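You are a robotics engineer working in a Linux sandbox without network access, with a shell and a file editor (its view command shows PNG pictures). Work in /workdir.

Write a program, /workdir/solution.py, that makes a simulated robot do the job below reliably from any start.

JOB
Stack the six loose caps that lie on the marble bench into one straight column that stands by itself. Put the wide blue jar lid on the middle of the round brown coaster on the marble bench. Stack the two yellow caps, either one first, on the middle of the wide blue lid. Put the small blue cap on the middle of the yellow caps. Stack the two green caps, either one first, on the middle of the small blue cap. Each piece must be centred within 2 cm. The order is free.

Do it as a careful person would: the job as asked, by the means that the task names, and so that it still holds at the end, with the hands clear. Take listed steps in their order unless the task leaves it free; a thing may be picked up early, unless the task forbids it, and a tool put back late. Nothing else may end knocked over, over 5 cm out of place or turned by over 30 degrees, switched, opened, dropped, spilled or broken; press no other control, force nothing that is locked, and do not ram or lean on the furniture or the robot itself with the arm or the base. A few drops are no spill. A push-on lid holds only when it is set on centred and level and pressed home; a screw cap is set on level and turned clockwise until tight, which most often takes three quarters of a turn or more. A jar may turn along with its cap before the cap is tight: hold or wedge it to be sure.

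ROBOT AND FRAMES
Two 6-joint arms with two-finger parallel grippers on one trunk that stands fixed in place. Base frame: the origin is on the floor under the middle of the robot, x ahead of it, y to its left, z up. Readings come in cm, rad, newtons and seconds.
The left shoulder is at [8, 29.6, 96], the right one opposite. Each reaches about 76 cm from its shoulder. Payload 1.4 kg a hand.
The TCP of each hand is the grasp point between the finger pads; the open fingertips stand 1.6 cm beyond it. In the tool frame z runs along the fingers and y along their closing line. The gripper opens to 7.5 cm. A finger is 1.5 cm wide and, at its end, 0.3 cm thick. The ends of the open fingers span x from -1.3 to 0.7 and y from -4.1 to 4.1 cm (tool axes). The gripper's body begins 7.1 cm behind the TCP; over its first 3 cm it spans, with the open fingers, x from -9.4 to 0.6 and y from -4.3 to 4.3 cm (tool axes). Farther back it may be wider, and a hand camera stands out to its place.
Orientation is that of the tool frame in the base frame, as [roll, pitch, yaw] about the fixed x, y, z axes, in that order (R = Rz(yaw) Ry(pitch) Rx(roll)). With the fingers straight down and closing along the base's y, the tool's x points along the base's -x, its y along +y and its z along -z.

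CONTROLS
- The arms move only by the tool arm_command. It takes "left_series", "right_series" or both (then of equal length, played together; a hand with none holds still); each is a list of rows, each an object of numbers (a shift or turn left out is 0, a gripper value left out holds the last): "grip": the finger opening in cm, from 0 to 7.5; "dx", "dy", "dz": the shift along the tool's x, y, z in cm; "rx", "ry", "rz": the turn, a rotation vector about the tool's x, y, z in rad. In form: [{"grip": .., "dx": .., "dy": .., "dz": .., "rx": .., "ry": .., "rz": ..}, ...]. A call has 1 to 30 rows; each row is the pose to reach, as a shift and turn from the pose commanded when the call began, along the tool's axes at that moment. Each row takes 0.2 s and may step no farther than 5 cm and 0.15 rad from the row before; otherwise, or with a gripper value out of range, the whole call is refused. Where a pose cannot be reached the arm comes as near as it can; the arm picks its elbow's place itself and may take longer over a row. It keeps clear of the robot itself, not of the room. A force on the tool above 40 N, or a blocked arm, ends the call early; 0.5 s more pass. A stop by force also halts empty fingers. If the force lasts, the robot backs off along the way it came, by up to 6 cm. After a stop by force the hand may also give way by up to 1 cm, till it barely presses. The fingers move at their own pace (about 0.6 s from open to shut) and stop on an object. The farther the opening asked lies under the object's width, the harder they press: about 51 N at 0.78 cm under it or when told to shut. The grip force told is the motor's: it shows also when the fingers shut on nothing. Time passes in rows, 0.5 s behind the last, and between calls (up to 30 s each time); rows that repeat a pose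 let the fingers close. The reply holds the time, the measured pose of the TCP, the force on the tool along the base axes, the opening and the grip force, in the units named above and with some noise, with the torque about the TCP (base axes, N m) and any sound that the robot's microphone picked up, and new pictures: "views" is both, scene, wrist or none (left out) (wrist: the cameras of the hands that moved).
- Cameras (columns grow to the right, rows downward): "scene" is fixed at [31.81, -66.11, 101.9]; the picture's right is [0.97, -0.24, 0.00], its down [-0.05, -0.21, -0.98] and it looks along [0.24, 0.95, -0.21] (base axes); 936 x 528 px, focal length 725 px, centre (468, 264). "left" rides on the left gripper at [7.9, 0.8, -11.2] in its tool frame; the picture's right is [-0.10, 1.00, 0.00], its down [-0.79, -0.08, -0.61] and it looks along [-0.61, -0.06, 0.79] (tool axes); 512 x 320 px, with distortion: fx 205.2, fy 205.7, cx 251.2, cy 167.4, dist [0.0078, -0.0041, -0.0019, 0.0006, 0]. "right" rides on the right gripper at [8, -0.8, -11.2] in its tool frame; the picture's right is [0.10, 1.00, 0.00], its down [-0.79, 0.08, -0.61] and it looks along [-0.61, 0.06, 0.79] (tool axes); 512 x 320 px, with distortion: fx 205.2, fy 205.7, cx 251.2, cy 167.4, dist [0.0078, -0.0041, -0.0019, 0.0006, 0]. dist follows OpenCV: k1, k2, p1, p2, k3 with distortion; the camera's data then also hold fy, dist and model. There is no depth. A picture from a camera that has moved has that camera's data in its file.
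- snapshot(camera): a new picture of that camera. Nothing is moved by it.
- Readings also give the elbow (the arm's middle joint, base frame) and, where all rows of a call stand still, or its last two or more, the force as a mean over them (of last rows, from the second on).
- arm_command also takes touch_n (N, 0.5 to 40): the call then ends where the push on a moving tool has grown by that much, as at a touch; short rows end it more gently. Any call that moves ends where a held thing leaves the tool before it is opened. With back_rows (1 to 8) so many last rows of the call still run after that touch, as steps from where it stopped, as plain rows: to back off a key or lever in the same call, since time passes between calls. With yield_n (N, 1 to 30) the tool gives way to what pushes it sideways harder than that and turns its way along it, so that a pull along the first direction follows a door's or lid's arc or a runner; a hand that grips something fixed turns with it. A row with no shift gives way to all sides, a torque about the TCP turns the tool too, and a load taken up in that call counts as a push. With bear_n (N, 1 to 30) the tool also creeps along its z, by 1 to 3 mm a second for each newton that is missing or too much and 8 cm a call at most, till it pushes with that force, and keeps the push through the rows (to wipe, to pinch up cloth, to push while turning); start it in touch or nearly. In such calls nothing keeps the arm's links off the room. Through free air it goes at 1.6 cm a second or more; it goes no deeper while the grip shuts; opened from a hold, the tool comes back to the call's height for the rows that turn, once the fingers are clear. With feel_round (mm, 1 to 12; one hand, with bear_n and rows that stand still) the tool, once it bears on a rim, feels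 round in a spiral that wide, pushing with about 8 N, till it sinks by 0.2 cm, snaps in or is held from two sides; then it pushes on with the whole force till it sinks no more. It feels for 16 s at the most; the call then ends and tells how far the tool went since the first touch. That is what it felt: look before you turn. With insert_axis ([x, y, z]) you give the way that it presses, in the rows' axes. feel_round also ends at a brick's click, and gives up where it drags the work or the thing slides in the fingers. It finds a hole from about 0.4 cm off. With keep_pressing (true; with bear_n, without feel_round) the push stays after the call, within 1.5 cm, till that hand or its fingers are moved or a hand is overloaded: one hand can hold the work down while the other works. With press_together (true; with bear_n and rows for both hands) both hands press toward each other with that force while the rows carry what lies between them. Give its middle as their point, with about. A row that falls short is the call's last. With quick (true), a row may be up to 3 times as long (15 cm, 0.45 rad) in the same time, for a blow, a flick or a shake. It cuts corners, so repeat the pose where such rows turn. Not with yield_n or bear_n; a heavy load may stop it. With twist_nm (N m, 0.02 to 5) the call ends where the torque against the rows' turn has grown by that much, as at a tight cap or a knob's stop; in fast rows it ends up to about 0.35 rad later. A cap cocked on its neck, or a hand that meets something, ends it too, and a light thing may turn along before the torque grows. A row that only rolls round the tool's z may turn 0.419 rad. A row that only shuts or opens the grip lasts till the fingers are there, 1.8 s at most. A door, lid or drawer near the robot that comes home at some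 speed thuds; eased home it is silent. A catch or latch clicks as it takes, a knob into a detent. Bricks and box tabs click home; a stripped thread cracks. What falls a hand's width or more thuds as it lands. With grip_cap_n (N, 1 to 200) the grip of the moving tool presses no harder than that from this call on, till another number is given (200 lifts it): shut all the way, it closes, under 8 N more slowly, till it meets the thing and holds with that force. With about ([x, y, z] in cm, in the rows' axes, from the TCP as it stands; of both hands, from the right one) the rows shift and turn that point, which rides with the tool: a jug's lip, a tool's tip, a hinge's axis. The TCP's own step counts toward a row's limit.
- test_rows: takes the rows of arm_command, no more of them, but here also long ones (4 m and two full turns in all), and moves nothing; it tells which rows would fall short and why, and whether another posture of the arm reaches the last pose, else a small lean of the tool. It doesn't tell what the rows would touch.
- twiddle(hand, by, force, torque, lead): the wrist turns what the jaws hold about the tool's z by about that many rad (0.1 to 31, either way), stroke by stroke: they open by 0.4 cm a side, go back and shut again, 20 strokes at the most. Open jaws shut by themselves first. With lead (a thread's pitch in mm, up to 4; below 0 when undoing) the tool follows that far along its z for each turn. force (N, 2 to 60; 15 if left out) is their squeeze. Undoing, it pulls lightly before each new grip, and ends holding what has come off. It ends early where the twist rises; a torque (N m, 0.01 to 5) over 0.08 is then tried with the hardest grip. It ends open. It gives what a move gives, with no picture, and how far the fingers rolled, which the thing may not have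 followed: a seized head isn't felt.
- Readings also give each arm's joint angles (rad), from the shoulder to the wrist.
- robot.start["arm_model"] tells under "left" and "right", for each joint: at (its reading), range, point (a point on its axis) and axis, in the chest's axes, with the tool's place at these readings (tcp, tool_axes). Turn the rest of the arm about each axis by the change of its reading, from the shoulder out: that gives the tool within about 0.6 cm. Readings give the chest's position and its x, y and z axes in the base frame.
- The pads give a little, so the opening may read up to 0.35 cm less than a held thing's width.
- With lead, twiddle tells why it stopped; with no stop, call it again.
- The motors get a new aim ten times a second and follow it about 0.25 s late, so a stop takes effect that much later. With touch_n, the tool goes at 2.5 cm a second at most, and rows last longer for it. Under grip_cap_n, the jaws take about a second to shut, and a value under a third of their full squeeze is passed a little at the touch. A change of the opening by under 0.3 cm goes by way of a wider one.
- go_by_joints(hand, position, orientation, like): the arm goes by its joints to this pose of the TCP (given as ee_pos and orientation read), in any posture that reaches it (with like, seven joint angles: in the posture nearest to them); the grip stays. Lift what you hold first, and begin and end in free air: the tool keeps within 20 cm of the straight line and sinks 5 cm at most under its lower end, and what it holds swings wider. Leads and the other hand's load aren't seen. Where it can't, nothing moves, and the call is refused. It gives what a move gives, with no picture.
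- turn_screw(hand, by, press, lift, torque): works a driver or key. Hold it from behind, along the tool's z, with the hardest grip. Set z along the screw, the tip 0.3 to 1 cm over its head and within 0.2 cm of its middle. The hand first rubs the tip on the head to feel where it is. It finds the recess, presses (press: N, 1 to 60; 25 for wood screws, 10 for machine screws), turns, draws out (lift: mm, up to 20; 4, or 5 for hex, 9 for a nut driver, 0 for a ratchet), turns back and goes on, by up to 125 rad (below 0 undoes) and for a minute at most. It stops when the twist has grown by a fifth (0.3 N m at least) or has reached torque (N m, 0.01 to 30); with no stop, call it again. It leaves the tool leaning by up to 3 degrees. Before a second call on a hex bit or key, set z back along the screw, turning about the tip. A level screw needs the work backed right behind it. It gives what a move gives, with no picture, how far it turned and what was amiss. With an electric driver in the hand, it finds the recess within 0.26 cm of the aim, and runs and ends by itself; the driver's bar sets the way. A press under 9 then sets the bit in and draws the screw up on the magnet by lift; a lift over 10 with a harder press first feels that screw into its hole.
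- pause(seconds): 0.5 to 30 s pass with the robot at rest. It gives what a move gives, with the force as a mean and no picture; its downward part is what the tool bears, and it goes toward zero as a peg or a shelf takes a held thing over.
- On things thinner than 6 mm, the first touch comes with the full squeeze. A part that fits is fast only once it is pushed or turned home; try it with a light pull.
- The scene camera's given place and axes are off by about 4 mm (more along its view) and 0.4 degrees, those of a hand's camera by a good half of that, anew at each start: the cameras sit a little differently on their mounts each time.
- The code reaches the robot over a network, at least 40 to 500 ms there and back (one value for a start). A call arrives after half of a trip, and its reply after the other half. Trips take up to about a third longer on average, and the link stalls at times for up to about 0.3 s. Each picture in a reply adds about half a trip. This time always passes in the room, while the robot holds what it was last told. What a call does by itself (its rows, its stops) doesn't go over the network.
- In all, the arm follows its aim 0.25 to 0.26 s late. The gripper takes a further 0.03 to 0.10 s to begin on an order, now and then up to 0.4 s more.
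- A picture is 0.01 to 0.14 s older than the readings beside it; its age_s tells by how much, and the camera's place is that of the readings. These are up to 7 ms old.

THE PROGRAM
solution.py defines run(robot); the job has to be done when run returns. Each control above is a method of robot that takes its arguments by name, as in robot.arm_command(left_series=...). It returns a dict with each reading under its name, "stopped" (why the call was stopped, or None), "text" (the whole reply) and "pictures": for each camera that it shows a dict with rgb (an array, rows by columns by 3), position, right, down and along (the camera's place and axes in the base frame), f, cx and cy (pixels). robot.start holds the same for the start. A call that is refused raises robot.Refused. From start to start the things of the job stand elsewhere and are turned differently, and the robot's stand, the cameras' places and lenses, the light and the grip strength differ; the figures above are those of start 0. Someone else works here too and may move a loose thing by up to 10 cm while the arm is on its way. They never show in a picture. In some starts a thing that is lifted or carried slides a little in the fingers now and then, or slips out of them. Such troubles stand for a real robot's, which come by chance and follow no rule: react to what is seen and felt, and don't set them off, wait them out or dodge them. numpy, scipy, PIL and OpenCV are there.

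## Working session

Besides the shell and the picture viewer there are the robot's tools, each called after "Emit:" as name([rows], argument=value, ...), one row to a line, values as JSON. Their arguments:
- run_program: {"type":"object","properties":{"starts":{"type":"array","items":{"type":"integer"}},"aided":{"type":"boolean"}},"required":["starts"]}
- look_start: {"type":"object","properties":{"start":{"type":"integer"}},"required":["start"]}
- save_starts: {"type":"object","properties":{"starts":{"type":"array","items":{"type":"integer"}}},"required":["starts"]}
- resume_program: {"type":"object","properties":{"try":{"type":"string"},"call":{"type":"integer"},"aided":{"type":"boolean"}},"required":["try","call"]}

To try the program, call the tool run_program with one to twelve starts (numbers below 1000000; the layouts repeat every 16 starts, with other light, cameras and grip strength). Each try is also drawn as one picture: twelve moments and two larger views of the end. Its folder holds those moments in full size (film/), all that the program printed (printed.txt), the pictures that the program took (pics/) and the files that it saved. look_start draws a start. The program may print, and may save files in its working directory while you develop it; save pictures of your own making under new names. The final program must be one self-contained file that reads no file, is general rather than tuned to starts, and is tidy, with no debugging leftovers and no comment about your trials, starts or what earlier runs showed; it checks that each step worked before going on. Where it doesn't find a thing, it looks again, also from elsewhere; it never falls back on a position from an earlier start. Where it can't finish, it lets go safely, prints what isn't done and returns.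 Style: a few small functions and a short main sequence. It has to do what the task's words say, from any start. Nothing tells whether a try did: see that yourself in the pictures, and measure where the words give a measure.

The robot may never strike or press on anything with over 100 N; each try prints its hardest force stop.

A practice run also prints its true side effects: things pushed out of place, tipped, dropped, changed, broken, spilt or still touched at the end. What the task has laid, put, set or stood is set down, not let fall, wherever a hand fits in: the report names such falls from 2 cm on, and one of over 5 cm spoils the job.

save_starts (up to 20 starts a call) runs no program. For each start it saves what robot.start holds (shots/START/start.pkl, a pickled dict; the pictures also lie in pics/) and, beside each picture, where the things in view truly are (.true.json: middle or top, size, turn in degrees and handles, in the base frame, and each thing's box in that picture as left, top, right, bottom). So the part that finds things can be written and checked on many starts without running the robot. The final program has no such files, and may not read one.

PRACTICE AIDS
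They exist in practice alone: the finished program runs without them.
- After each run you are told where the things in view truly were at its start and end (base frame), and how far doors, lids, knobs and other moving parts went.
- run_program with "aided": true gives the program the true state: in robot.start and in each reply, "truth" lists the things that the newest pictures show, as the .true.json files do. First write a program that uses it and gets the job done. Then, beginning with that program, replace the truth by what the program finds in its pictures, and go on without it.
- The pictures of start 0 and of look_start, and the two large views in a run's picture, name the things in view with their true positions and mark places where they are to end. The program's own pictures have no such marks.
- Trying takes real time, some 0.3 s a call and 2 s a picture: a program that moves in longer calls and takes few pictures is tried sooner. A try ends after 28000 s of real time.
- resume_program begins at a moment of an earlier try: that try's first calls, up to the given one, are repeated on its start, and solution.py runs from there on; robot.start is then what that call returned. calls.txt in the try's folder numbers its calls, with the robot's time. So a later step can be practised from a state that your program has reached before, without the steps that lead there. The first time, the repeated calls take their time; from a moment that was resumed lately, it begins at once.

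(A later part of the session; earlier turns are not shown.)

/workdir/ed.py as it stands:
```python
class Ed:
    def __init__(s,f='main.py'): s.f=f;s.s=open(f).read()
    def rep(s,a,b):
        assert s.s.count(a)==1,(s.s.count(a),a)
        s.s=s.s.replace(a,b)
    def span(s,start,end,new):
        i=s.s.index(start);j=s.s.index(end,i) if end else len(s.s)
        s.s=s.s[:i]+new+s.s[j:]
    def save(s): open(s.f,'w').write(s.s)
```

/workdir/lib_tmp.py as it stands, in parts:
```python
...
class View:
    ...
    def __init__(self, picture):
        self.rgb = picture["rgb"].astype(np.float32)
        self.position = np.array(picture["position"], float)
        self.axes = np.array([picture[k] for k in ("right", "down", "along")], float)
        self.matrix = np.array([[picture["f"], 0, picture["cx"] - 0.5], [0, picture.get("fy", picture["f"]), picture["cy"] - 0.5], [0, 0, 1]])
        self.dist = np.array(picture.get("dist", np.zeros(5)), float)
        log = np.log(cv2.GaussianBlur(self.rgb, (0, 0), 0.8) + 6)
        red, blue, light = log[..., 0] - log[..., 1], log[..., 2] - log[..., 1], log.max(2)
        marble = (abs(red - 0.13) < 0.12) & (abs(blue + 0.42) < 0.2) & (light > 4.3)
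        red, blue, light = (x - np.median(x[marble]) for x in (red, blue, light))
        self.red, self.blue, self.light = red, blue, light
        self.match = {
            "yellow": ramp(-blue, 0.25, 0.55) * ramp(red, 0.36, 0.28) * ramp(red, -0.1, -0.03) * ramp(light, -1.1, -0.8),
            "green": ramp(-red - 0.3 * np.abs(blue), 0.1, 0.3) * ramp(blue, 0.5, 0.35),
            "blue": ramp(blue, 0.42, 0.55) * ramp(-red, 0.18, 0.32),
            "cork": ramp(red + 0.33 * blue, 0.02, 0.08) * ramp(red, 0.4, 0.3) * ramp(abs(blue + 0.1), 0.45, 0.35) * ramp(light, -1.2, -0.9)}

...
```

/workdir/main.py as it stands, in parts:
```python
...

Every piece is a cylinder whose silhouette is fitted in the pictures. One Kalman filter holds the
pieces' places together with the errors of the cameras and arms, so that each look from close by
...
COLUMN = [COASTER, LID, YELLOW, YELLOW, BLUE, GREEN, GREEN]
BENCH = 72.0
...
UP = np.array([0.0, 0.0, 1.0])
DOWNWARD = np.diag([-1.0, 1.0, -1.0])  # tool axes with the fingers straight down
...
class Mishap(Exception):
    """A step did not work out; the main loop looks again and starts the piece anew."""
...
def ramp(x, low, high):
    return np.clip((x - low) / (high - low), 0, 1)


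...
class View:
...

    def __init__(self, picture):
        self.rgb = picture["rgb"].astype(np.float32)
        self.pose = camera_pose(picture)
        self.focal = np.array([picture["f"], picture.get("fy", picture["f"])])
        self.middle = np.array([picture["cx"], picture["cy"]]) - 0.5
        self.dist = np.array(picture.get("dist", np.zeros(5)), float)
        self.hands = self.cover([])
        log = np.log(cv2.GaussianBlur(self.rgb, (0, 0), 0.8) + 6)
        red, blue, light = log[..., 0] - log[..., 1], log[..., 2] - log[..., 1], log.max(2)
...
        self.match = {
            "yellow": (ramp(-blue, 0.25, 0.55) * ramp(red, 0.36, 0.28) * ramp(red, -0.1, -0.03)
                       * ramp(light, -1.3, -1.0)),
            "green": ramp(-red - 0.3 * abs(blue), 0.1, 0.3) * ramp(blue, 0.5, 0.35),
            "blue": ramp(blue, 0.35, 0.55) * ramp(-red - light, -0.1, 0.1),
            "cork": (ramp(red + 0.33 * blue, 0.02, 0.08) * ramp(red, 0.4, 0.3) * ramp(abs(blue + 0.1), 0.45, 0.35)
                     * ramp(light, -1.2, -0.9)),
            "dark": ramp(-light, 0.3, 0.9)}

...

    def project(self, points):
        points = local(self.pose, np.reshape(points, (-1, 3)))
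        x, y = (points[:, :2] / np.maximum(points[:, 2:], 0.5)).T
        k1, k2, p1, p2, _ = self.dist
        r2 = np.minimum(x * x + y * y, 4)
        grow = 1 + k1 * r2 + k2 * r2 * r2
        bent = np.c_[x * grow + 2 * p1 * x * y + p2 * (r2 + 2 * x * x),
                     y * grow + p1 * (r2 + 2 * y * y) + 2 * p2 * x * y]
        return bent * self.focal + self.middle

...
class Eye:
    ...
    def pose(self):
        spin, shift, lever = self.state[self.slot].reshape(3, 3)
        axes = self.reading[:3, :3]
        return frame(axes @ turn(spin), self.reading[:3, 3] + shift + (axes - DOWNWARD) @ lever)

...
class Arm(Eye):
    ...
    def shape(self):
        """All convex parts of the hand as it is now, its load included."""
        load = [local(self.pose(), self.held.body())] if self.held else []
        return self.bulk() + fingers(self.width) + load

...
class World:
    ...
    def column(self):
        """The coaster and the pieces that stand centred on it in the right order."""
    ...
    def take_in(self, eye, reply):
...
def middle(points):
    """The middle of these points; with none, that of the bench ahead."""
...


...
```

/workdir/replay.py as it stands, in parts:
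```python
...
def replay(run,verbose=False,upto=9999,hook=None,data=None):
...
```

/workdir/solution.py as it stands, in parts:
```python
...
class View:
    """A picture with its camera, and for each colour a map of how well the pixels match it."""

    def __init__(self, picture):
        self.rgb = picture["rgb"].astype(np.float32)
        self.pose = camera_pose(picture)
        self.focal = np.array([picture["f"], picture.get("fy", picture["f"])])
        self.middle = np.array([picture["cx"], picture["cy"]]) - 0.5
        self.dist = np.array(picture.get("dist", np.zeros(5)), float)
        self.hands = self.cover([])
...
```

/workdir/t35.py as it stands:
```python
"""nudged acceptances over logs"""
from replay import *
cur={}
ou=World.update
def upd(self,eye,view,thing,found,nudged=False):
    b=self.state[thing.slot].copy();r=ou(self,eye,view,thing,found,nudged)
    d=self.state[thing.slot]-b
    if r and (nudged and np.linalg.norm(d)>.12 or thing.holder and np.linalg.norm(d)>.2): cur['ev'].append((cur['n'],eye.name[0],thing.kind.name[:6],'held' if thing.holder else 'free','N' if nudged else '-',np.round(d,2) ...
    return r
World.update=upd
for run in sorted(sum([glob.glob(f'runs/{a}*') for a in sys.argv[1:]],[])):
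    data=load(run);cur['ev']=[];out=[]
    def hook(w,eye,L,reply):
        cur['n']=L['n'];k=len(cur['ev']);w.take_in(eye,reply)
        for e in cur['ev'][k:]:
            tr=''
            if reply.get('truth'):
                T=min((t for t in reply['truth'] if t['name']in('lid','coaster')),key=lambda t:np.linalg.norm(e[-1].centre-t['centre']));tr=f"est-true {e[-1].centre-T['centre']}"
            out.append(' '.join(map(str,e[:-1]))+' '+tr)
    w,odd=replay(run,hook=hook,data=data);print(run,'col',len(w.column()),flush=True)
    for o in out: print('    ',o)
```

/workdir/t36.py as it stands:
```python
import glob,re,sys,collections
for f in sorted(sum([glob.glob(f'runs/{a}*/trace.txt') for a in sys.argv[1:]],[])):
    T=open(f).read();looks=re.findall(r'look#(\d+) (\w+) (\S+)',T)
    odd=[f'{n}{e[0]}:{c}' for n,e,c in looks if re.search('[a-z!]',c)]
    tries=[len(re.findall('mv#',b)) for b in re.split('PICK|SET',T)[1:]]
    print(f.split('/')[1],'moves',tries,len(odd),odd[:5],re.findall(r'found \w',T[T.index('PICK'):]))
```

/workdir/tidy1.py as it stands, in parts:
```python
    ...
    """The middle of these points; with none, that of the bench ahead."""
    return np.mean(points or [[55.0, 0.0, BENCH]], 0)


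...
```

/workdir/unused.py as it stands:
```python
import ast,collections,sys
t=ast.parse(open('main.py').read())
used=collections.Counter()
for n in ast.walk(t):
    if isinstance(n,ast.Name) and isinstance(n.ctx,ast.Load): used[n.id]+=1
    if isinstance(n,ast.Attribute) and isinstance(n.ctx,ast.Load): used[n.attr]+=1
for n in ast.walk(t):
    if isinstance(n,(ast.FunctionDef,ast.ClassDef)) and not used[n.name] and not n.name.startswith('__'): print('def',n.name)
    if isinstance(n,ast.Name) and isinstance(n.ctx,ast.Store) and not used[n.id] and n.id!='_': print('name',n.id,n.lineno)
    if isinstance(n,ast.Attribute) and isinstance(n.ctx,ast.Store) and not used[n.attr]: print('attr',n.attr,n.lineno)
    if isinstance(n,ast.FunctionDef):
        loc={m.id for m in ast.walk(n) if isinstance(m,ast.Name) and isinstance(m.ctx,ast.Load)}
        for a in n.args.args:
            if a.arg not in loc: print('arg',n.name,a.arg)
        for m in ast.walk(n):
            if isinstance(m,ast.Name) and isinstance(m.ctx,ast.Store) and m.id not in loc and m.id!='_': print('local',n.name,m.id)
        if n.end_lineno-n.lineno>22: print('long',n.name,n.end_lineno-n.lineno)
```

```bash
cd /workdir && python - <<'EOF'
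from ed import Ed
e=Ed()
e.rep('''        marble = (abs(red - 0.13) < 0.12) & (abs(blue + 0.42) < 0.2) & (light > 4.3)
        if marble.sum() < 100:
            raise Mishap("the bench is not in view")
        red, blue, light = (x - np.median(x[marble]) for x in (red, blue, light))
''','''        marble = self.bench() & (light > 4.2)
        red, blue, light = (x - np.median(x[marble] if marble.any() else x) for x in (red, blue, light))
''')
e.rep('''    def project(self, points):
''','''    def bench(self):
        """Mask of the pixels that look at the middle of the bench."""
        flat = (np.dstack(np.indices(self.rgb.shape[:2])[::-1]) - self.middle) / self.focal
        rays = flat @ self.pose[:3, :2].T + self.pose[:3, 2]
        points = self.pose[:3, 3] + rays * (BENCH - self.pose[2, 3]) / np.minimum(rays[..., 2:], -0.01)
        return (abs(points - BENCH_MIDDLE)[..., :2] < [20, 30]).all(2)

    def project(self, points):
''')
e.rep('''BENCH = 72.0
''','''BENCH = 72.0
BENCH_MIDDLE = np.array([58.0, 0.0, BENCH])
''')
e.rep('''    return np.mean(points or [[55.0, 0.0, BENCH]], 0)
''','''    return np.mean(points or [BENCH_MIDDLE], 0)
''')
e.rep('''    """A picture with its camera, and for each colour a map of how well the pixels match it."""''','''    """A picture with its camera, and for each colour a map of how well the pixels match it, relative to the marble."""''')
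e.save()
EOF
echo AFTER && python t26.py && cp v/a.png v/b.png && timeout 500 python t27.py '024*'
```

```text
AFTER
96 ['5:XXX!XXX:0.5', '1015:XXX!XXX:0.5', '1016:XXX!XX!:1.0', '1023:XXX!XX!:0.3', '1031:XXX!XXX:0.7', '1034:XXX!XXX:0.7', '1044:XXXXXX!:0.5', '1055:XXXXXXX:2.5', '1057:XXXXXX!:0.2', '1059:XXX!XXX:0.7', '1066:XXX!XXX:1.9', '1068:XXXXXX!:2.0', '1070:!XX!!XX:1.4', '1077:XXX!XXX:0.7', '1079:XXX!XXX:0.9']
wide blue lid 96 [0.92 0.92 0.95 0.98 1.  ]
small blue cap 96 [0.5  0.86 0.91 0.95 1.  ]
green cap 192 [0.23 0.36 0.81 0.92 0.98]
yellow cap 192 [0.   0.49 0.59 0.91 0.97]
coaster 96 [0.58 0.61 0.69 0.77 0.86]
["024_start3012:8l:XXXXXXX['coaster[67.97  3.48 72.29]', 'small blue cap[ 59.85 -15.22"]
["024_start3017:8l:X.XXXXX['small blue cap[ 55.15 -15.08  72.65]']"]
wide blue lid 224 [0.67 0.72 0.86 0.92 0.98]
green cap 348 [0.73 0.79 0.85 0.94 0.98]
yellow cap 429 [0.56 0.63 0.73 0.91 1.  ]
coaster 94 [0.57 0.63 0.66 0.77 0.85]
small blue cap 183 [0.89 0.9  0.92 0.98 1.  ]
```

```bash
cd /workdir && python - <<'EOF'
from ed import Ed
e=Ed()
e.rep('ramp(-blue, 0.25, 0.55)','ramp(-blue, 0.22, 0.52)')
e.rep('0.1, 0.3) * ramp(blue, 0.5, 0.35)','0.1, 0.3) * ramp(blue, 0.53, 0.38)')
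e.save()
EOF
python t26.py && cp v/a.png v/b.png && timeout 540 python t27.py '02[134]*'
```

```text
96 ['5:XXX!XXX:0.5', '1015:XXX!XXX:0.5', '1023:XXX!XXX:0.3', '1031:XXX!XXX:0.7', '1034:XXX!XXX:0.7', '1044:XXXXXX!:0.5', '1055:XXXXXXX:2.5', '1057:XXXXXX!:0.2', '1059:XXX!XXX:0.7', '1068:XXXXXX!:2.0', '1070:!XX!!XX:1.4', '1077:XXX!XXX:0.6', '1079:XXX!XXX:0.9']
small blue cap 96 [0.48 0.86 0.91 0.95 1.  ]
wide blue lid 96 [0.92 0.92 0.95 0.98 1.  ]
green cap 192 [0.41 0.59 0.84 0.94 0.98]
yellow cap 192 [0.16 0.5  0.65 0.92 0.97]
coaster 96 [0.58 0.58 0.68 0.77 0.86]
['021_start1034:17s:XXX!XXX', '021_start1034:18r:XXX!...', '021_start1034:22r:XXX!...']
['021_start1079:17s:XXX!XXX', '021_start1079:18r:.XX!...', '021_start1079:22r:XXX!...']
['021_start52:19s:XXX!XXX', "021_start52:20l:XXXXXXX['yellow cap[45.01  4.17 72.65]']"]
["024_start3012:8l:XXXXXXX['coaster[67.97  3.49 72.29]', 'small blue cap[ 59.85 -15.21"]
["024_start3017:8l:X.XXXXX['small blue cap[ 55.15 -15.07  72.65]']"]
wide blue lid 639 [0.61 0.7  0.86 0.92 0.98]
green cap 1064 [0.56 0.77 0.84 0.93 0.98]
yellow cap 1220 [0.45 0.66 0.75 0.92 1.  ]
coaster 264 [0.52 0.59 0.67 0.76 0.85]
small blue cap 551 [0.8  0.86 0.94 0.98 1.  ]
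```

View /workdir/v/b.png

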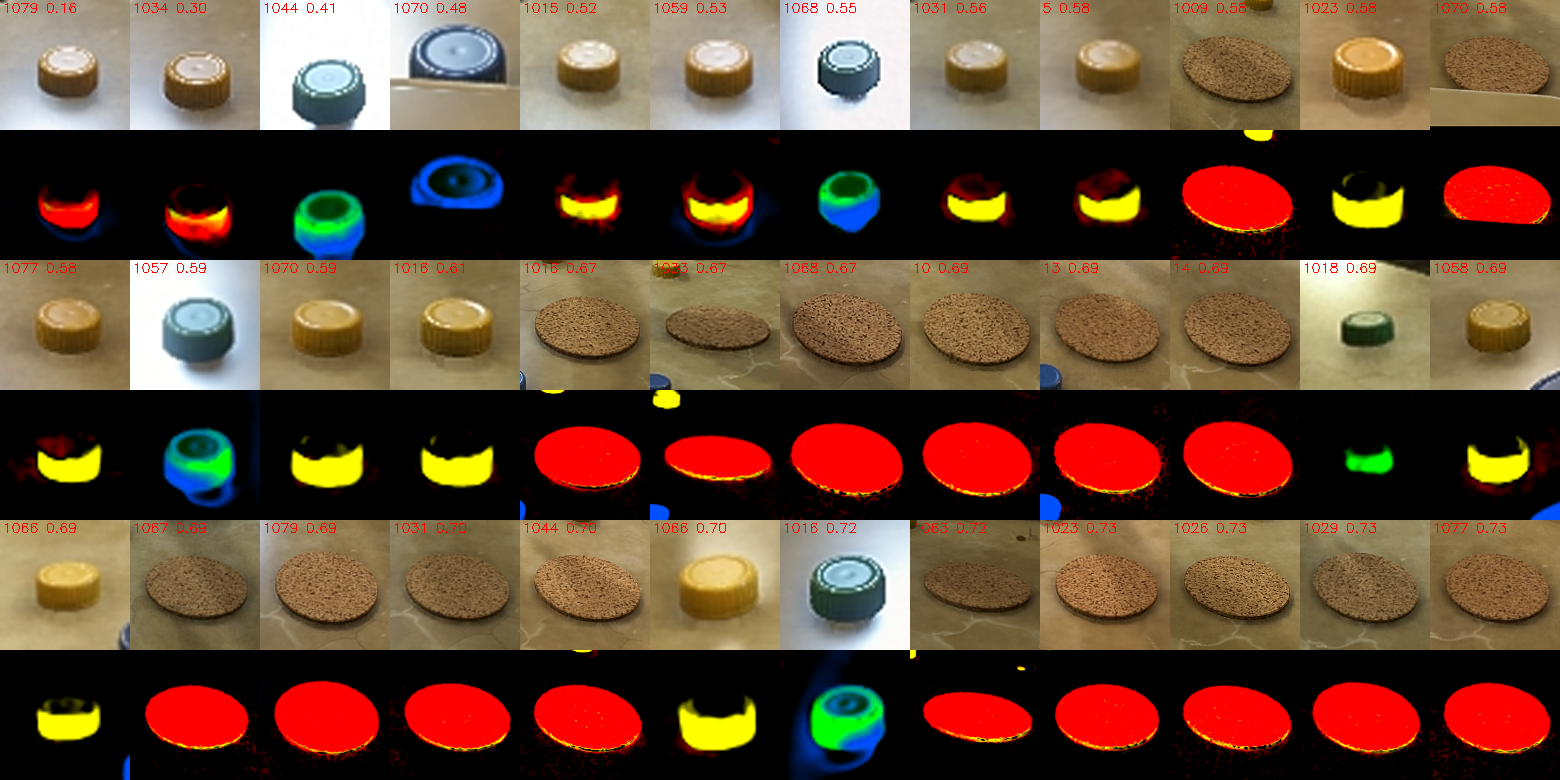

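View /workdir/v/a.png

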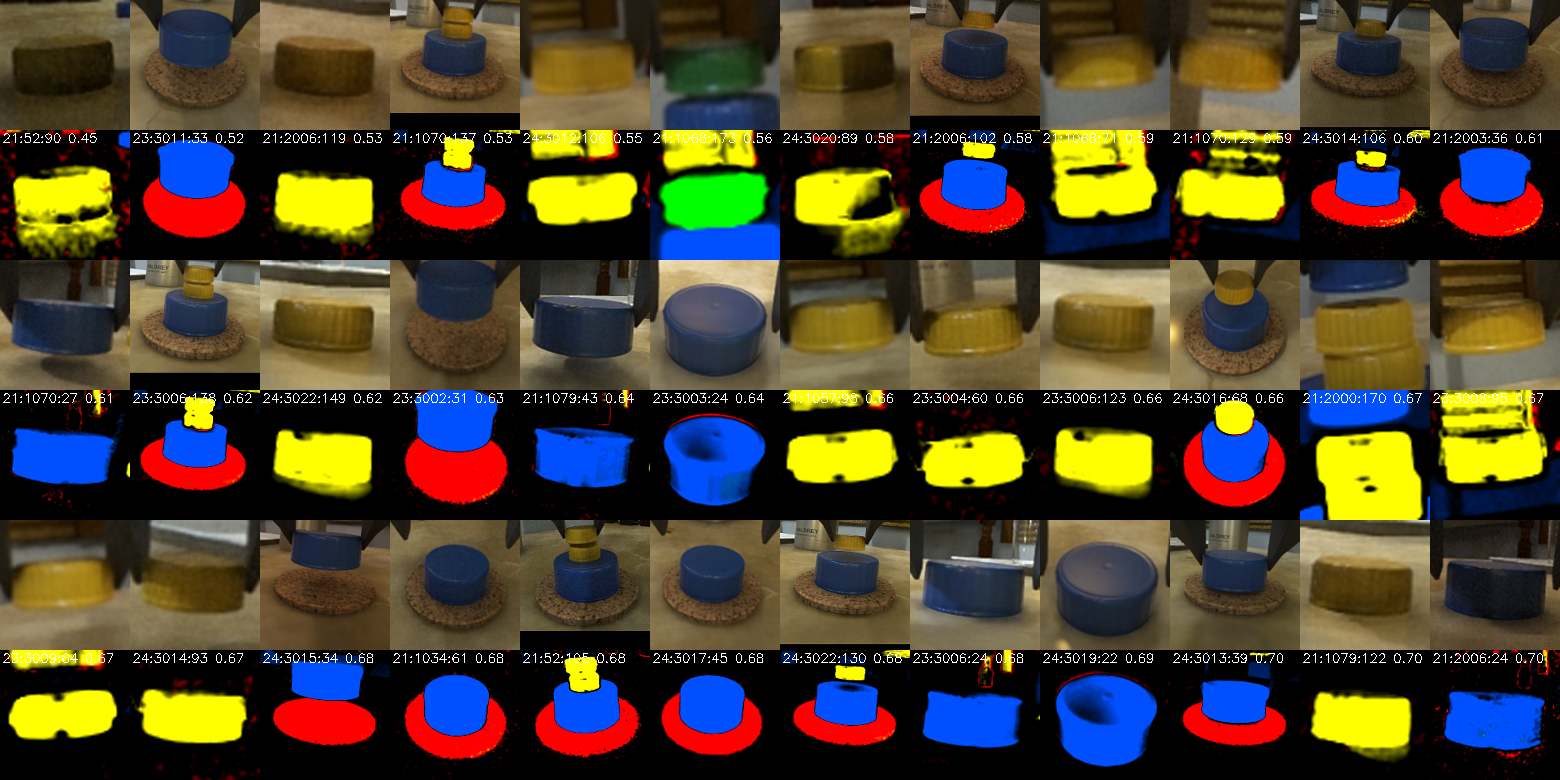

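```bash
cd /workdir && cat > t38.py <<'EOF'
from replay import *
for run,g in [('024_start3012',(1.2,1,.8)),('024_start3013',(.78,1,1.2)),('024_start3019',(.6,.6,.6)),('024_start3021',(1.3,1.3,1.3))]:
    def hook(w,eye,L,r):
        r=dict(r,pictures={k:dict(p,rgb=np.uint8(np.clip(p['rgb']*np.array(g),0,255))) for k,p in r['pictures'].items()});w.take_in(eye,r)
    w0,_=replay(run);w,odd=replay(run,hook=hook);print(run,g,'col',len(w.column()),'shift %.2f'%max(np.abs(a.centre-b.centre).max() for a,b in zip(w.column(),w0.column())),len(odd),[o[:14] for o in odd[:6]])
EOF
python t38.py; python unused.py; awk 'length>120' main.py; cp main.py main_v8.py; cat main.py dev.py > solution.py
```

```text
024_start3012 (1.2, 1, 0.8) col 7 shift 0.03 1 ["8l:XXXXXXX['co"]
024_start3013 (0.78, 1, 1.2) col 7 shift 0.02 0 []
024_start3019 (0.6, 0.6, 0.6) col 7 shift 0.05 1 ["6l:XXXXX.X['wi"]
024_start3021 (1.3, 1.3, 1.3) col 7 shift 0.01 0 []
def run
long track 23
```

Emit:
run_program(starts=[3023,3024,3025,3026,3027,3028,3029,3030,3031,3036,3038,3040])

```text
start 3023: the program ran to its end; ended at 234 s after 212 calls; force stops 0; side effects: none; picture: runs/025_start3023/film.png
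truly, at the start (base frame, cm): lid middle [43.0, 15.0, 73.3], turned -90.0 degrees; coaster middle [53.8, -2.0, 72.3], turned 103.0 degrees; lid middle [55.0, 15.0, 72.6], turned -90.0 degrees; lid middle [40.0, 4.0, 72.6], turned -90.0 degrees; lid middle [55.0, -15.0, 72.6], turned -90.0 degrees; lid middle [40.0, -7.0, 72.5], turned -90.0 degrees; lid middle [45.0, -15.0, 72.5], turned -90.0 degrees
truly, at the end (base frame, cm): lid middle [53.8, -2.0, 73.9], turned -102.0 degrees; coaster middle [53.8, -2.0, 72.3], turned 103.0 degrees; lid middle [53.8, -2.2, 77.1], turned -107.0 degrees; lid middle [53.7, -2.1, 75.8], turned -105.0 degrees; lid middle [53.6, -2.3, 78.4], turned -77.0 degrees; lid middle [53.6, -2.3, 79.6], turned -94.0 degrees; lid middle [53.6, -2.3, 80.7], turned -81.0 degrees
truly, parts that move: top chest drawer slides from 0 (shut) to 343 (open) mm: 0 at the start, 0 to 0 on the way, 0 at the end; middle chest drawer slides from 0 (shut) to 343 (open) mm: 0 at the start, 0 to 0 on the way, 0 at the end; left low cupboard door turns from 0 (shut) to 108 (open) degrees: 0 at the start, 0 to 0 on the way, 0 at the end
The six caps stand in one column on the coaster.

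start 3024: the program ran to its end; ended at 226 s after 244 calls; force stops 0; side effects: none; picture: runs/025_start3024/film.png
truly, at the start (base frame, cm): lid middle [53.0, 20.0, 73.3], turned -90.0 degrees; coaster middle [73.2, 6.7, 72.3], turned 91.0 degrees; lid middle [65.0, 20.0, 72.6], turned -90.0 degrees; lid middle [50.0, 9.0, 72.6], turned -90.0 degrees; lid middle [65.0, -10.0, 72.6], turned -90.0 degrees; lid middle [50.0, -2.0, 72.5], turned -90.0 degrees; lid middle [55.0, -10.0, 72.5], turned -90.0 degrees
truly, at the end (base frame, cm): lid middle [72.8, 6.7, 73.9], turned -97.0 degrees; coaster middle [73.2, 6.7, 72.3], turned 91.0 degrees; lid middle [72.8, 6.6, 75.8], turned -100.0 degrees; lid middle [72.8, 6.7, 77.1], turned -84.0 degrees; lid middle [72.9, 6.7, 78.4], turned -72.0 degrees; lid middle [72.8, 7.0, 80.7], turned -73.0 degrees; lid middle [72.8, 6.7, 79.6], turned -70.0 degrees
truly, parts that move: top chest drawer slides from 0 (shut) to 343 (open) mm: 0 at the start, 0 to 0 on the way, 0 at the end; middle chest drawer slides from 0 (shut) to 343 (open) mm: 0 at the start, 0 to 0 on the way, 0 at the end; left low cupboard door turns from 0 (shut) to 108 (open) degrees: 0 at the start, 0 to 0 on the way, 0 at the end
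The six caps stand in one column on the coaster.

start 3025: the program ran to its end; ended at 244 s after 252 calls; force stops 0; side effects: none; picture: runs/025_start3025/film.png
truly, at the start (base frame, cm): lid middle [53.0, 20.0, 73.3], turned -90.0 degrees; coaster middle [69.7, 7.5, 72.3], turned 129.0 degrees; lid middle [65.0, 20.0, 72.6], turned -90.0 degrees; lid middle [50.0, 9.0, 72.6], turned -90.0 degrees; lid middle [65.0, -10.0, 72.6], turned -90.0 degrees; lid middle [50.0, -2.0, 72.5], turned -90.0 degrees; lid middle [55.0, -10.0, 72.5], turned -90.0 degrees
truly, at the end (base frame, cm): lid middle [69.8, 7.3, 73.9], turned -98.0 degrees; coaster middle [69.7, 7.5, 72.3], turned 129.0 degrees; lid middle [69.9, 7.4, 75.8], turned -100.0 degrees; lid middle [69.9, 7.5, 77.1], turned -84.0 degrees; lid middle [70.0, 7.6, 78.4], turned -72.0 degrees; lid middle [69.9, 7.5, 79.6], turned -73.0 degrees; lid middle [70.0, 7.7, 80.7], turned -69.0 degrees
truly, parts that move: top chest drawer slides from 0 (shut) to 343 (open) mm: 0 at the start, 0 to 0 on the way, 0 at the end; middle chest drawer slides from 0 (shut) to 343 (open) mm: 0 at the start, 0 to 0 on the way, 0 at the end; left low cupboard door turns from 0 (shut) to 108 (open) degrees: 0 at the start, 0 to 0 on the way, 0 at the end
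The six caps stand in one column on the coaster.

start 3026: the program ran to its end; ended at 236 s after 219 calls; force stops 0; side effects: none; picture: runs/025_start3026/film.png
truly, at the start (base frame, cm): lid middle [48.0, 20.0, 73.3], turned -90.0 degrees; coaster middle [65.7, 4.3, 72.3], turned 162.0 degrees; lid middle [60.0, 20.0, 72.6], turned -90.0 degrees; lid middle [45.0, 9.0, 72.6], turned -90.0 degrees; lid middle [60.0, -10.0, 72.6], turned -90.0 degrees; lid middle [45.0, -2.0, 72.5], turned -90.0 degrees; lid middle [50.0, -10.0, 72.5], turned -90.0 degrees
truly, at the end (base frame, cm): lid middle [65.8, 4.2, 73.9], turned -100.0 degrees; coaster middle [65.7, 4.3, 72.3], turned 162.0 degrees; lid middle [65.9, 4.2, 75.8], turned -103.0 degrees; lid middle [66.0, 4.3, 77.1], turned -85.0 degrees; lid middle [66.1, 4.2, 78.4], turned -77.0 degrees; lid middle [65.9, 4.2, 80.7], turned -74.0 degrees; lid middle [66.1, 4.1, 79.6], turned -72.0 degrees
truly, parts that move: top chest drawer slides from 0 (shut) to 343 (open) mm: 0 at the start, 0 to 0 on the way, 0 at the end; middle chest drawer slides from 0 (shut) to 343 (open) mm: 0 at the start, 0 to 0 on the way, 0 at the end; left low cupboard door turns from 0 (shut) to 108 (open) degrees: 0 at the start, 0 to 0 on the way, 0 at the end
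The six caps stand in one column on the coaster.

start 3027: the program ran to its end; ended at 305 s after 229 calls; force stops 0; side effects: none; picture: runs/025_start3027/film.png
truly, at the start (base frame, cm): lid middle [48.0, 15.0, 73.3], turned -90.0 degrees; coaster middle [60.4, -2.9, 72.3], turned -153.0 degrees; lid middle [60.0, 15.0, 72.6], turned -90.0 degrees; lid middle [45.0, 4.0, 72.6], turned -90.0 degrees; lid middle [60.0, -15.0, 72.6], turned -90.0 degrees; lid middle [45.0, -7.0, 72.5], turned -90.0 degrees; lid middle [50.0, -15.0, 72.5], turned -90.0 degrees
truly, at the end (base frame, cm): lid middle [60.6, -2.9, 73.9], turned -110.0 degrees; coaster middle [60.4, -2.9, 72.3], turned -153.0 degrees; lid middle [60.5, -2.9, 77.1], turned -106.0 degrees; lid middle [60.5, -2.8, 75.8], turned -105.0 degrees; lid middle [60.6, -2.9, 78.4], turned -80.0 degrees; lid middle [60.8, -2.8, 80.7], turned -94.0 degrees; lid middle [60.6, -2.8, 79.6], turned -83.0 degrees
truly, parts that move: top chest drawer slides from 0 (shut) to 343 (open) mm: 0 at the start, 0 to 0 on the way, 0 at the end
The six caps stand in one column on the coaster.

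start 3028: the program ran to its end; ended at 222 s after 218 calls; force stops 0; side effects: none; picture: runs/025_start3028/film.png
truly, at the start (base frame, cm): lid middle [48.0, 15.0, 73.3], turned -90.0 degrees; coaster middle [68.1, 3.7, 72.3], turned -90.0 degrees; lid middle [60.0, 15.0, 72.6], turned -90.0 degrees; lid middle [45.0, 4.0, 72.6], turned -90.0 degrees; lid middle [60.0, -15.0, 72.6], turned -90.0 degrees; lid middle [45.0, -7.0, 72.5], turned -90.0 degrees; lid middle [50.0, -15.0, 72.5], turned -90.0 degrees
truly, at the end (base frame, cm): lid middle [68.1, 3.6, 73.9], turned -102.0 degrees; coaster middle [68.1, 3.7, 72.3], turned -90.0 degrees; lid middle [68.1, 3.4, 75.8], turned -98.0 degrees; lid middle [68.1, 3.4, 77.1], turned -80.0 degrees; lid middle [68.1, 3.3, 78.4], turned -73.0 degrees; lid middle [68.1, 3.4, 79.6], turned -70.0 degrees; lid middle [68.1, 3.5, 80.7], turned -68.0 degrees
truly, parts that move: top chest drawer slides from 0 (shut) to 343 (open) mm: 0 at the start, 0 to 0 on the way, 0 at the end; middle chest drawer slides from 0 (shut) to 343 (open) mm: 0 at the start, 0 to 0 on the way, 0 at the end; left low cupboard door turns from 0 (shut) to 108 (open) degrees: 0 at the start, 0 to 0 on the way, 0 at the end
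The six caps stand in one column on the coaster.

start 3029: the program ran to its end; ended at 273 s after 211 calls; force stops 0; side effects: none; picture: runs/025_start3029/film.png
truly, at the start (base frame, cm): lid middle [48.0, 15.0, 73.3], turned -90.0 degrees; coaster middle [65.6, -1.1, 72.3], turned -116.0 degrees; lid middle [60.0, 15.0, 72.6], turned -90.0 degrees; lid middle [45.0, 4.0, 72.6], turned -90.0 degrees; lid middle [60.0, -15.0, 72.6], turned -90.0 degrees; lid middle [45.0, -7.0, 72.5], turned -90.0 degrees; lid middle [50.0, -15.0, 72.5], turned -90.0 degrees
truly, at the end (base frame, cm): lid middle [65.6, -0.9, 73.9], turned -111.0 degrees; coaster middle [65.6, -1.1, 72.3], turned -116.0 degrees; lid middle [65.7, -0.9, 75.8], turned -103.0 degrees; lid middle [65.7, -1.1, 77.1], turned -106.0 degrees; lid middle [65.6, -1.0, 78.4], turned -79.0 degrees; lid middle [65.6, -1.0, 80.7], turned -95.0 degrees; lid middle [65.6, -0.9, 79.6], turned -83.0 degrees
truly, parts that move: top chest drawer slides from 0 (shut) to 343 (open) mm: 0 at the start, 0 to 0 on the way, 0 at the end
The six caps stand in one column on the coaster.

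start 3030: the program ran to its end; ended at 235 s after 245 calls; force stops 0; side effects: none; picture: runs/025_start3030/film.png
truly, at the start (base frame, cm): lid middle [48.0, 15.0, 73.3], turned -90.0 degrees; coaster middle [69.1, -3.6, 72.3], turned -166.0 degrees; lid middle [60.0, 15.0, 72.6], turned -90.0 degrees; lid middle [45.0, 4.0, 72.6], turned -90.0 degrees; lid middle [60.0, -15.0, 72.6], turned -90.0 degrees; lid middle [45.0, -7.0, 72.5], turned -90.0 degrees; lid middle [50.0, -15.0, 72.5], turned -90.0 degrees
truly, at the end (base frame, cm): lid middle [69.3, -3.7, 73.9], turned -114.0 degrees; coaster middle [69.1, -3.6, 72.3], turned -166.0 degrees; lid middle [69.3, -3.7, 75.8], turned -123.0 degrees; lid middle [69.4, -3.7, 77.1], turned -109.0 degrees; lid middle [69.5, -3.7, 78.4], turned -83.0 degrees; lid middle [69.6, -3.7, 80.7], turned -98.0 degrees; lid middle [69.5, -3.6, 79.6], turned -86.0 degrees
truly, parts that move: top chest drawer slides from 0 (shut) to 343 (open) mm: 0 at the start, 0 to 0 on the way, 0 at the end; left low cupboard door turns from 0 (shut) to 108 (open) degrees: 0 at the start, 0 to 0 on the way, 0 at the end
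The six caps stand in one column on the coaster.

start 3031: the program ran to its end; ended at 206 s after 207 calls; force stops 0; side effects: none; picture: runs/025_start3031/film.png
truly, at the start (base frame, cm): lid middle [48.0, 10.0, 73.3], turned -90.0 degrees; coaster middle [68.9, -5.7, 72.3], turned -114.0 degrees; lid middle [60.0, 10.0, 72.6], turned -90.0 degrees; lid middle [45.0, -1.0, 72.6], turned -90.0 degrees; lid middle [60.0, -20.0, 72.6], turned -90.0 degrees; lid middle [45.0, -12.0, 72.5], turned -90.0 degrees; lid middle [50.0, -20.0, 72.5], turned -90.0 degrees; top chest drawer middle [57.0, 24.8, 53.8], slid to 0.0 (shut 0.0, open 34.3)
truly, at the end (base frame, cm): lid middle [68.9, -5.8, 73.9], turned -112.0 degrees; coaster middle [68.9, -5.7, 72.3], turned -114.0 degrees; lid middle [69.0, -5.8, 75.8], turned -117.0 degrees; lid middle [69.0, -5.9, 77.1], turned -106.0 degrees; lid middle [68.9, -5.9, 78.4], turned -79.0 degrees; lid middle [69.0, -5.9, 80.7], turned -94.0 degrees; lid middle [69.0, -5.8, 79.6], turned -81.0 degrees
truly, parts that move: top chest drawer slides from 0 (shut) to 343 (open) mm: 0 at the start, 0 to 0 on the way, 0 at the end; middle chest drawer slides from 0 (shut) to 343 (open) mm: 0 at the start, 0 to 0 on the way, 0 at the end; left low cupboard door turns from 0 (shut) to 108 (open) degrees: 0 at the start, 0 to 0 on the way, 0 at the end
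The six caps stand in one column on the coaster.

start 3036: the program ran to its end; ended at 217 s after 288 calls; force stops 0; side effects: none; picture: runs/025_start3036/film.png
truly, at the start (base frame, cm): lid middle [48.0, 20.0, 73.3], turned -90.0 degrees; coaster middle [70.4, 4.7, 72.3], turned -34.0 degrees; lid middle [60.0, 20.0, 72.6], turned -90.0 degrees; lid middle [45.0, 9.0, 72.6], turned -90.0 degrees; lid middle [60.0, -10.0, 72.6], turned -90.0 degrees; lid middle [45.0, -2.0, 72.5], turned -90.0 degrees; lid middle [50.0, -10.0, 72.5], turned -90.0 degrees
truly, at the end (base frame, cm): lid middle [70.3, 4.7, 73.9], turned -97.0 degrees; coaster middle [70.4, 4.7, 72.3], turned -34.0 degrees; lid middle [70.2, 4.7, 75.8], turned -101.0 degrees; lid middle [70.1, 4.7, 77.1], turned -83.0 degrees; lid middle [69.9, 4.9, 78.4], turned -75.0 degrees; lid middle [70.0, 4.9, 80.7], turned -72.0 degrees; lid middle [69.9, 4.8, 79.6], turned -71.0 degrees
truly, parts that move: top chest drawer slides from 0 (shut) to 343 (open) mm: 0 at the start, 0 to 0 on the way, 0 at the end; middle chest drawer slides from 0 (shut) to 343 (open) mm: 0 at the start, 0 to 0 on the way, 0 at the end; left low cupboard door turns from 0 (shut) to 108 (open) degrees: 0 at the start, 0 to 0 on the way, 0 at the end
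The six caps stand in one column on the coaster.

start 3038: the program ran to its end; ended at 318 s after 292 calls; force stops 0; side effects: none; picture: runs/025_start3038/film.png
truly, at the start (base frame, cm): lid middle [53.0, 10.0, 73.3], turned -90.0 degrees; coaster middle [72.2, -8.4, 72.3], turned 18.0 degrees; lid middle [65.0, 10.0, 72.6], turned -90.0 degrees; lid middle [50.0, -1.0, 72.6], turned -90.0 degrees; lid middle [65.0, -20.0, 72.6], turned -90.0 degrees; lid middle [50.0, -12.0, 72.5], turned -90.0 degrees; lid middle [55.0, -20.0, 72.5], turned -90.0 degrees
truly, at the end (base frame, cm): lid middle [72.2, -8.5, 73.9], turned -112.0 degrees; coaster middle [72.2, -8.4, 72.3], turned 18.0 degrees; lid middle [72.2, -8.5, 75.8], turned -99.0 degrees; lid middle [72.3, -8.4, 77.1], turned -106.0 degrees; lid middle [72.2, -8.4, 78.4], turned -81.0 degrees; lid middle [72.1, -8.5, 80.7], turned -94.0 degrees; lid middle [72.0, -8.6, 79.6], turned -83.0 degrees
truly, parts that move: top chest drawer slides from 0 (shut) to 343 (open) mm: 0 at the start, 0 to 0 on the way, 0 at the end; middle chest drawer slides from 0 (shut) to 343 (open) mm: 0 at the start, 0 to 0 on the way, 0 at the end; left low cupboard door turns from 0 (shut) to 108 (open) degrees: 0 at the start, 0 to 0 on the way, 0 at the end
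The six caps stand in one column on the coaster.

start 3040: the program ran to its end; ended at 268 s after 262 calls; force stops 0; side effects: none; picture: runs/025_start3040/film.png
truly, at the start (base frame, cm): lid middle [53.0, 20.0, 73.3], turned -90.0 degrees; coaster middle [73.2, 6.7, 72.3], turned 91.0 degrees; lid middle [65.0, 20.0, 72.6], turned -90.0 degrees; lid middle [50.0, 9.0, 72.6], turned -90.0 degrees; lid middle [65.0, -10.0, 72.6], turned -90.0 degrees; lid middle [50.0, -2.0, 72.5], turned -90.0 degrees; lid middle [55.0, -10.0, 72.5], turned -90.0 degrees
truly, at the end (base frame, cm): lid middle [72.8, 7.1, 73.9], turned -97.0 degrees; coaster middle [73.2, 6.7, 72.3], turned 91.0 degrees; lid middle [72.7, 6.9, 75.8], turned -100.0 degrees; lid middle [72.7, 6.9, 77.1], turned -84.0 degrees; lid middle [72.8, 6.8, 78.4], turned -71.0 degrees; lid middle [72.7, 7.0, 79.6], turned -73.0 degrees; lid middle [72.9, 7.1, 80.7], turned -69.0 degrees
truly, parts that move: top chest drawer slides from 0 (shut) to 343 (open) mm: 0 at the start, 0 to 0 on the way, 0 at the end; middle chest drawer slides from 0 (shut) to 343 (open) mm: 0 at the start, 0 to 0 on the way, 0 at the end; left low cupboard door turns from 0 (shut) to 108 (open) degrees: 0 at the start, 0 to 0 on the way, 0 at the end
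The six caps stand in one column on the coaster.
```

```bash
cd /workdir && python t36.py 025; grep -E "PICK|SET|mv#" runs/025_start3036/trace.txt | cut -c1-90 | tr '\n' ';' | sed 's/  */ /g; s/;PICK/\nPICK/g; s/;SET/\nSET/g; s/mv#[0-9]* miss//g' | cut -c1-700; timeout 500 python t35.py 025 024 | grep -v "col 7"
```

```text
025_start3023 moves [3, 3, 3, 3, 3, 3, 3, 3, 3, 3, 3, 3] 0 [] []
025_start3024 moves [3, 3, 3, 3, 3, 3, 3, 3, 3, 3, 3, 3, 3, 3] 0 [] []
025_start3025 moves [3, 3, 3, 3, 3, 3, 3, 3, 3, 3, 3, 7, 3, 3] 0 [] []
025_start3026 moves [3, 3, 3, 3, 3, 3, 3, 3, 3, 3, 3, 7] 0 [] []
025_start3027 moves [3, 3, 3, 3, 3, 3, 3, 7, 3, 7, 3, 3] 0 [] []
025_start3028 moves [3, 3, 7, 3, 3, 3, 3, 3, 3, 3, 3, 3] 0 [] []
025_start3029 moves [3, 3, 3, 3, 3, 3, 3, 3, 3, 3, 3, 3] 2 ['0s:CLY!BGG', '107r:CLYv...'] []
025_start3030 moves [7, 3, 3, 3, 3, 3, 3, 3, 3, 3, 3, 3, 3, 3] 0 [] []
025_start3031 moves [3, 3, 3, 3, 3, 3, 3, 3, 3, 3, 3, 3] 0 [] []
025_start3036 moves [3, 3, 3, 3, 3, 3, 3, 7, 3, 3, 3, 3, 3, 7, 3, 3] 0 [] []
025_start3038 moves [3, 3, 3, 3, 3, 3, 3, 7, 3, 3, 3, 3, 3, 7, 3, 3] 0 [] []
025_start3040 moves [3, 3, 3, 3, 3, 3, 3, 7, 3, 7, 3, 3, 3, 3] 1 ['0s:CLY!BGG'] []
PICK #14 t=24.0 wide blue lid [47.98 20.01 73.3 ] left tilt 55 swing 0;  [0. 1. 1.] q3 2.47;  [ 1. 1. -0.] q3 2.44;  [1. 0. 1.] q3 2.40
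SET #30 [48.97 18.06 73.3 ] tilt 55 swing 0;  [ 1. -0. 3.] q3 2.42;  [ 1. -1. 1.] q3 2.38;  [0. 0. 0.] q3 2.35
PICK #47 t=49.8 wide blue lid [48.88 18.03 73.3 ] left tilt 55 swing -0;  [2. 0. 1.] q3 2.43;  [0. 1. 1.] q3 2.39;  [ 1. -0. 2.] q3 2.35
SET #61 [48.97 18.06 73.3 ] tilt 55 swing 0;  [ 0. -0. -0.] q3 2.42;  [ 0. 0. -1.] q3 2.38;  [1. 1. 1.] q3 2.36
PICK #78 t=67.2 wide blue lid [48.75 18.07 73.3 ] left tilt 55 swing 0;  [ 1. -0. 1.] q3 2.43;  [ 2. -1. 1.] q3 2.40;  [-1. -0. 0.] q3 2.35
SET #92 [70.62 4.55 73.9 ] tilt 58 swing -0;  [ 1. 0. -1.] q3 1.00;  [2. 0. 1.] q3 0.92;  [-0. -1. -1.] q3 0.85
PICK #109 t=86.7 yellow cap [60.22 19.91 72.65] left tilt 49 swing -0;  [ 0. 2. -0.] q3 1.82;  [-0. -0. -0.] q3 1.78;  [-1. -1. -1.] q3 1.75
SET #123 [70.6 4.56 75.86] tilt 55 swing 0;  [-1. -2. 0.] q3 0.92;  [-0. -0. -0.] q3 0.82;  [2. 0. 2.] q3 0.77;  [ 2. -2. 7.] q3 0.80;  [ 3. -1. 4.] q3 0.94;  [ 0. 0. -1.] q3 0.85;  [ 1. -0. -1.] q3 0.78
PICK #150 t=113.7 yellow cap [45.16 8.95 72.66] left tilt 49 swing 0;  [ 0. -1. -0.] q3 2.35;  [ 2. 0. -0.] q3 2.31;  [-0. -0. -1.] q3 2.27
SET #164 [70.49 4.79 77.16] tilt 55 swing 0;  [0. 1. 1.] q3 0.92;  [1. 0. 3.] q3 0.85;  [1. 1. 2.] q3 0.78
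PICK #181 t=136.2 small blue cap [ 60.33 -10. 72.67] left tilt 49 swing 0;  [-1. 0. -1.] q3 0.94;  [-0. -0. -1.] q3 0.86;  [-0. 0. -2.] q3 0.78
SET #195 [70.48 4.79 78.46] tilt 55 swing 0;  [2. 1. 3.] q3 0.96;  [ 4. -1. 4.] q3 0.91;  [ 2. -1. 3.] q3 0.84
PICK #213 t=158.4 green cap [ 50.38 -10.15 72.52] left tilt 49 swing 0;  [ 1. -1. 2.] q3 1.57;  [ 1. -0. 1.] q3 1.51;  [-0. 1. -1.] q3 1.48
SET #227 [70.4 4.88 79.66] tilt 55 swing -0;  [1. 3. 2.] q3 0.95;  [-0. -0. -1.] q3 0.89;  [ 3. -1. 2.] q3 0.86;  [ 2. 0. -0.] q3 0.89;  [ 2. -1. 3.] q3 0.98;  [-0. 0. -2.] q3 0.90;  [ 1. -1. -1.] q3 0.85
PICK #254 t=186.8 green cap [45.23 -2.01 72.57] left tilt 49 swing 0;  [-0. 0. 1.] q3 2.06;  [ 0. 0. -1.] q3 2.03;  [-1. 1. -1.] q3 1.99
SET #268 [70.31 4.91 80.75] tilt 55 swing -0;  [ 2. -0. 1.] q3 0.95;  [ 1. -1. 2.] q3 0.88;  [0. 2. 1.] q3 0.81;
     95 l wide b held N [ 0.38 -0.01  0.21] vis 1.00 agr 0.97 
```

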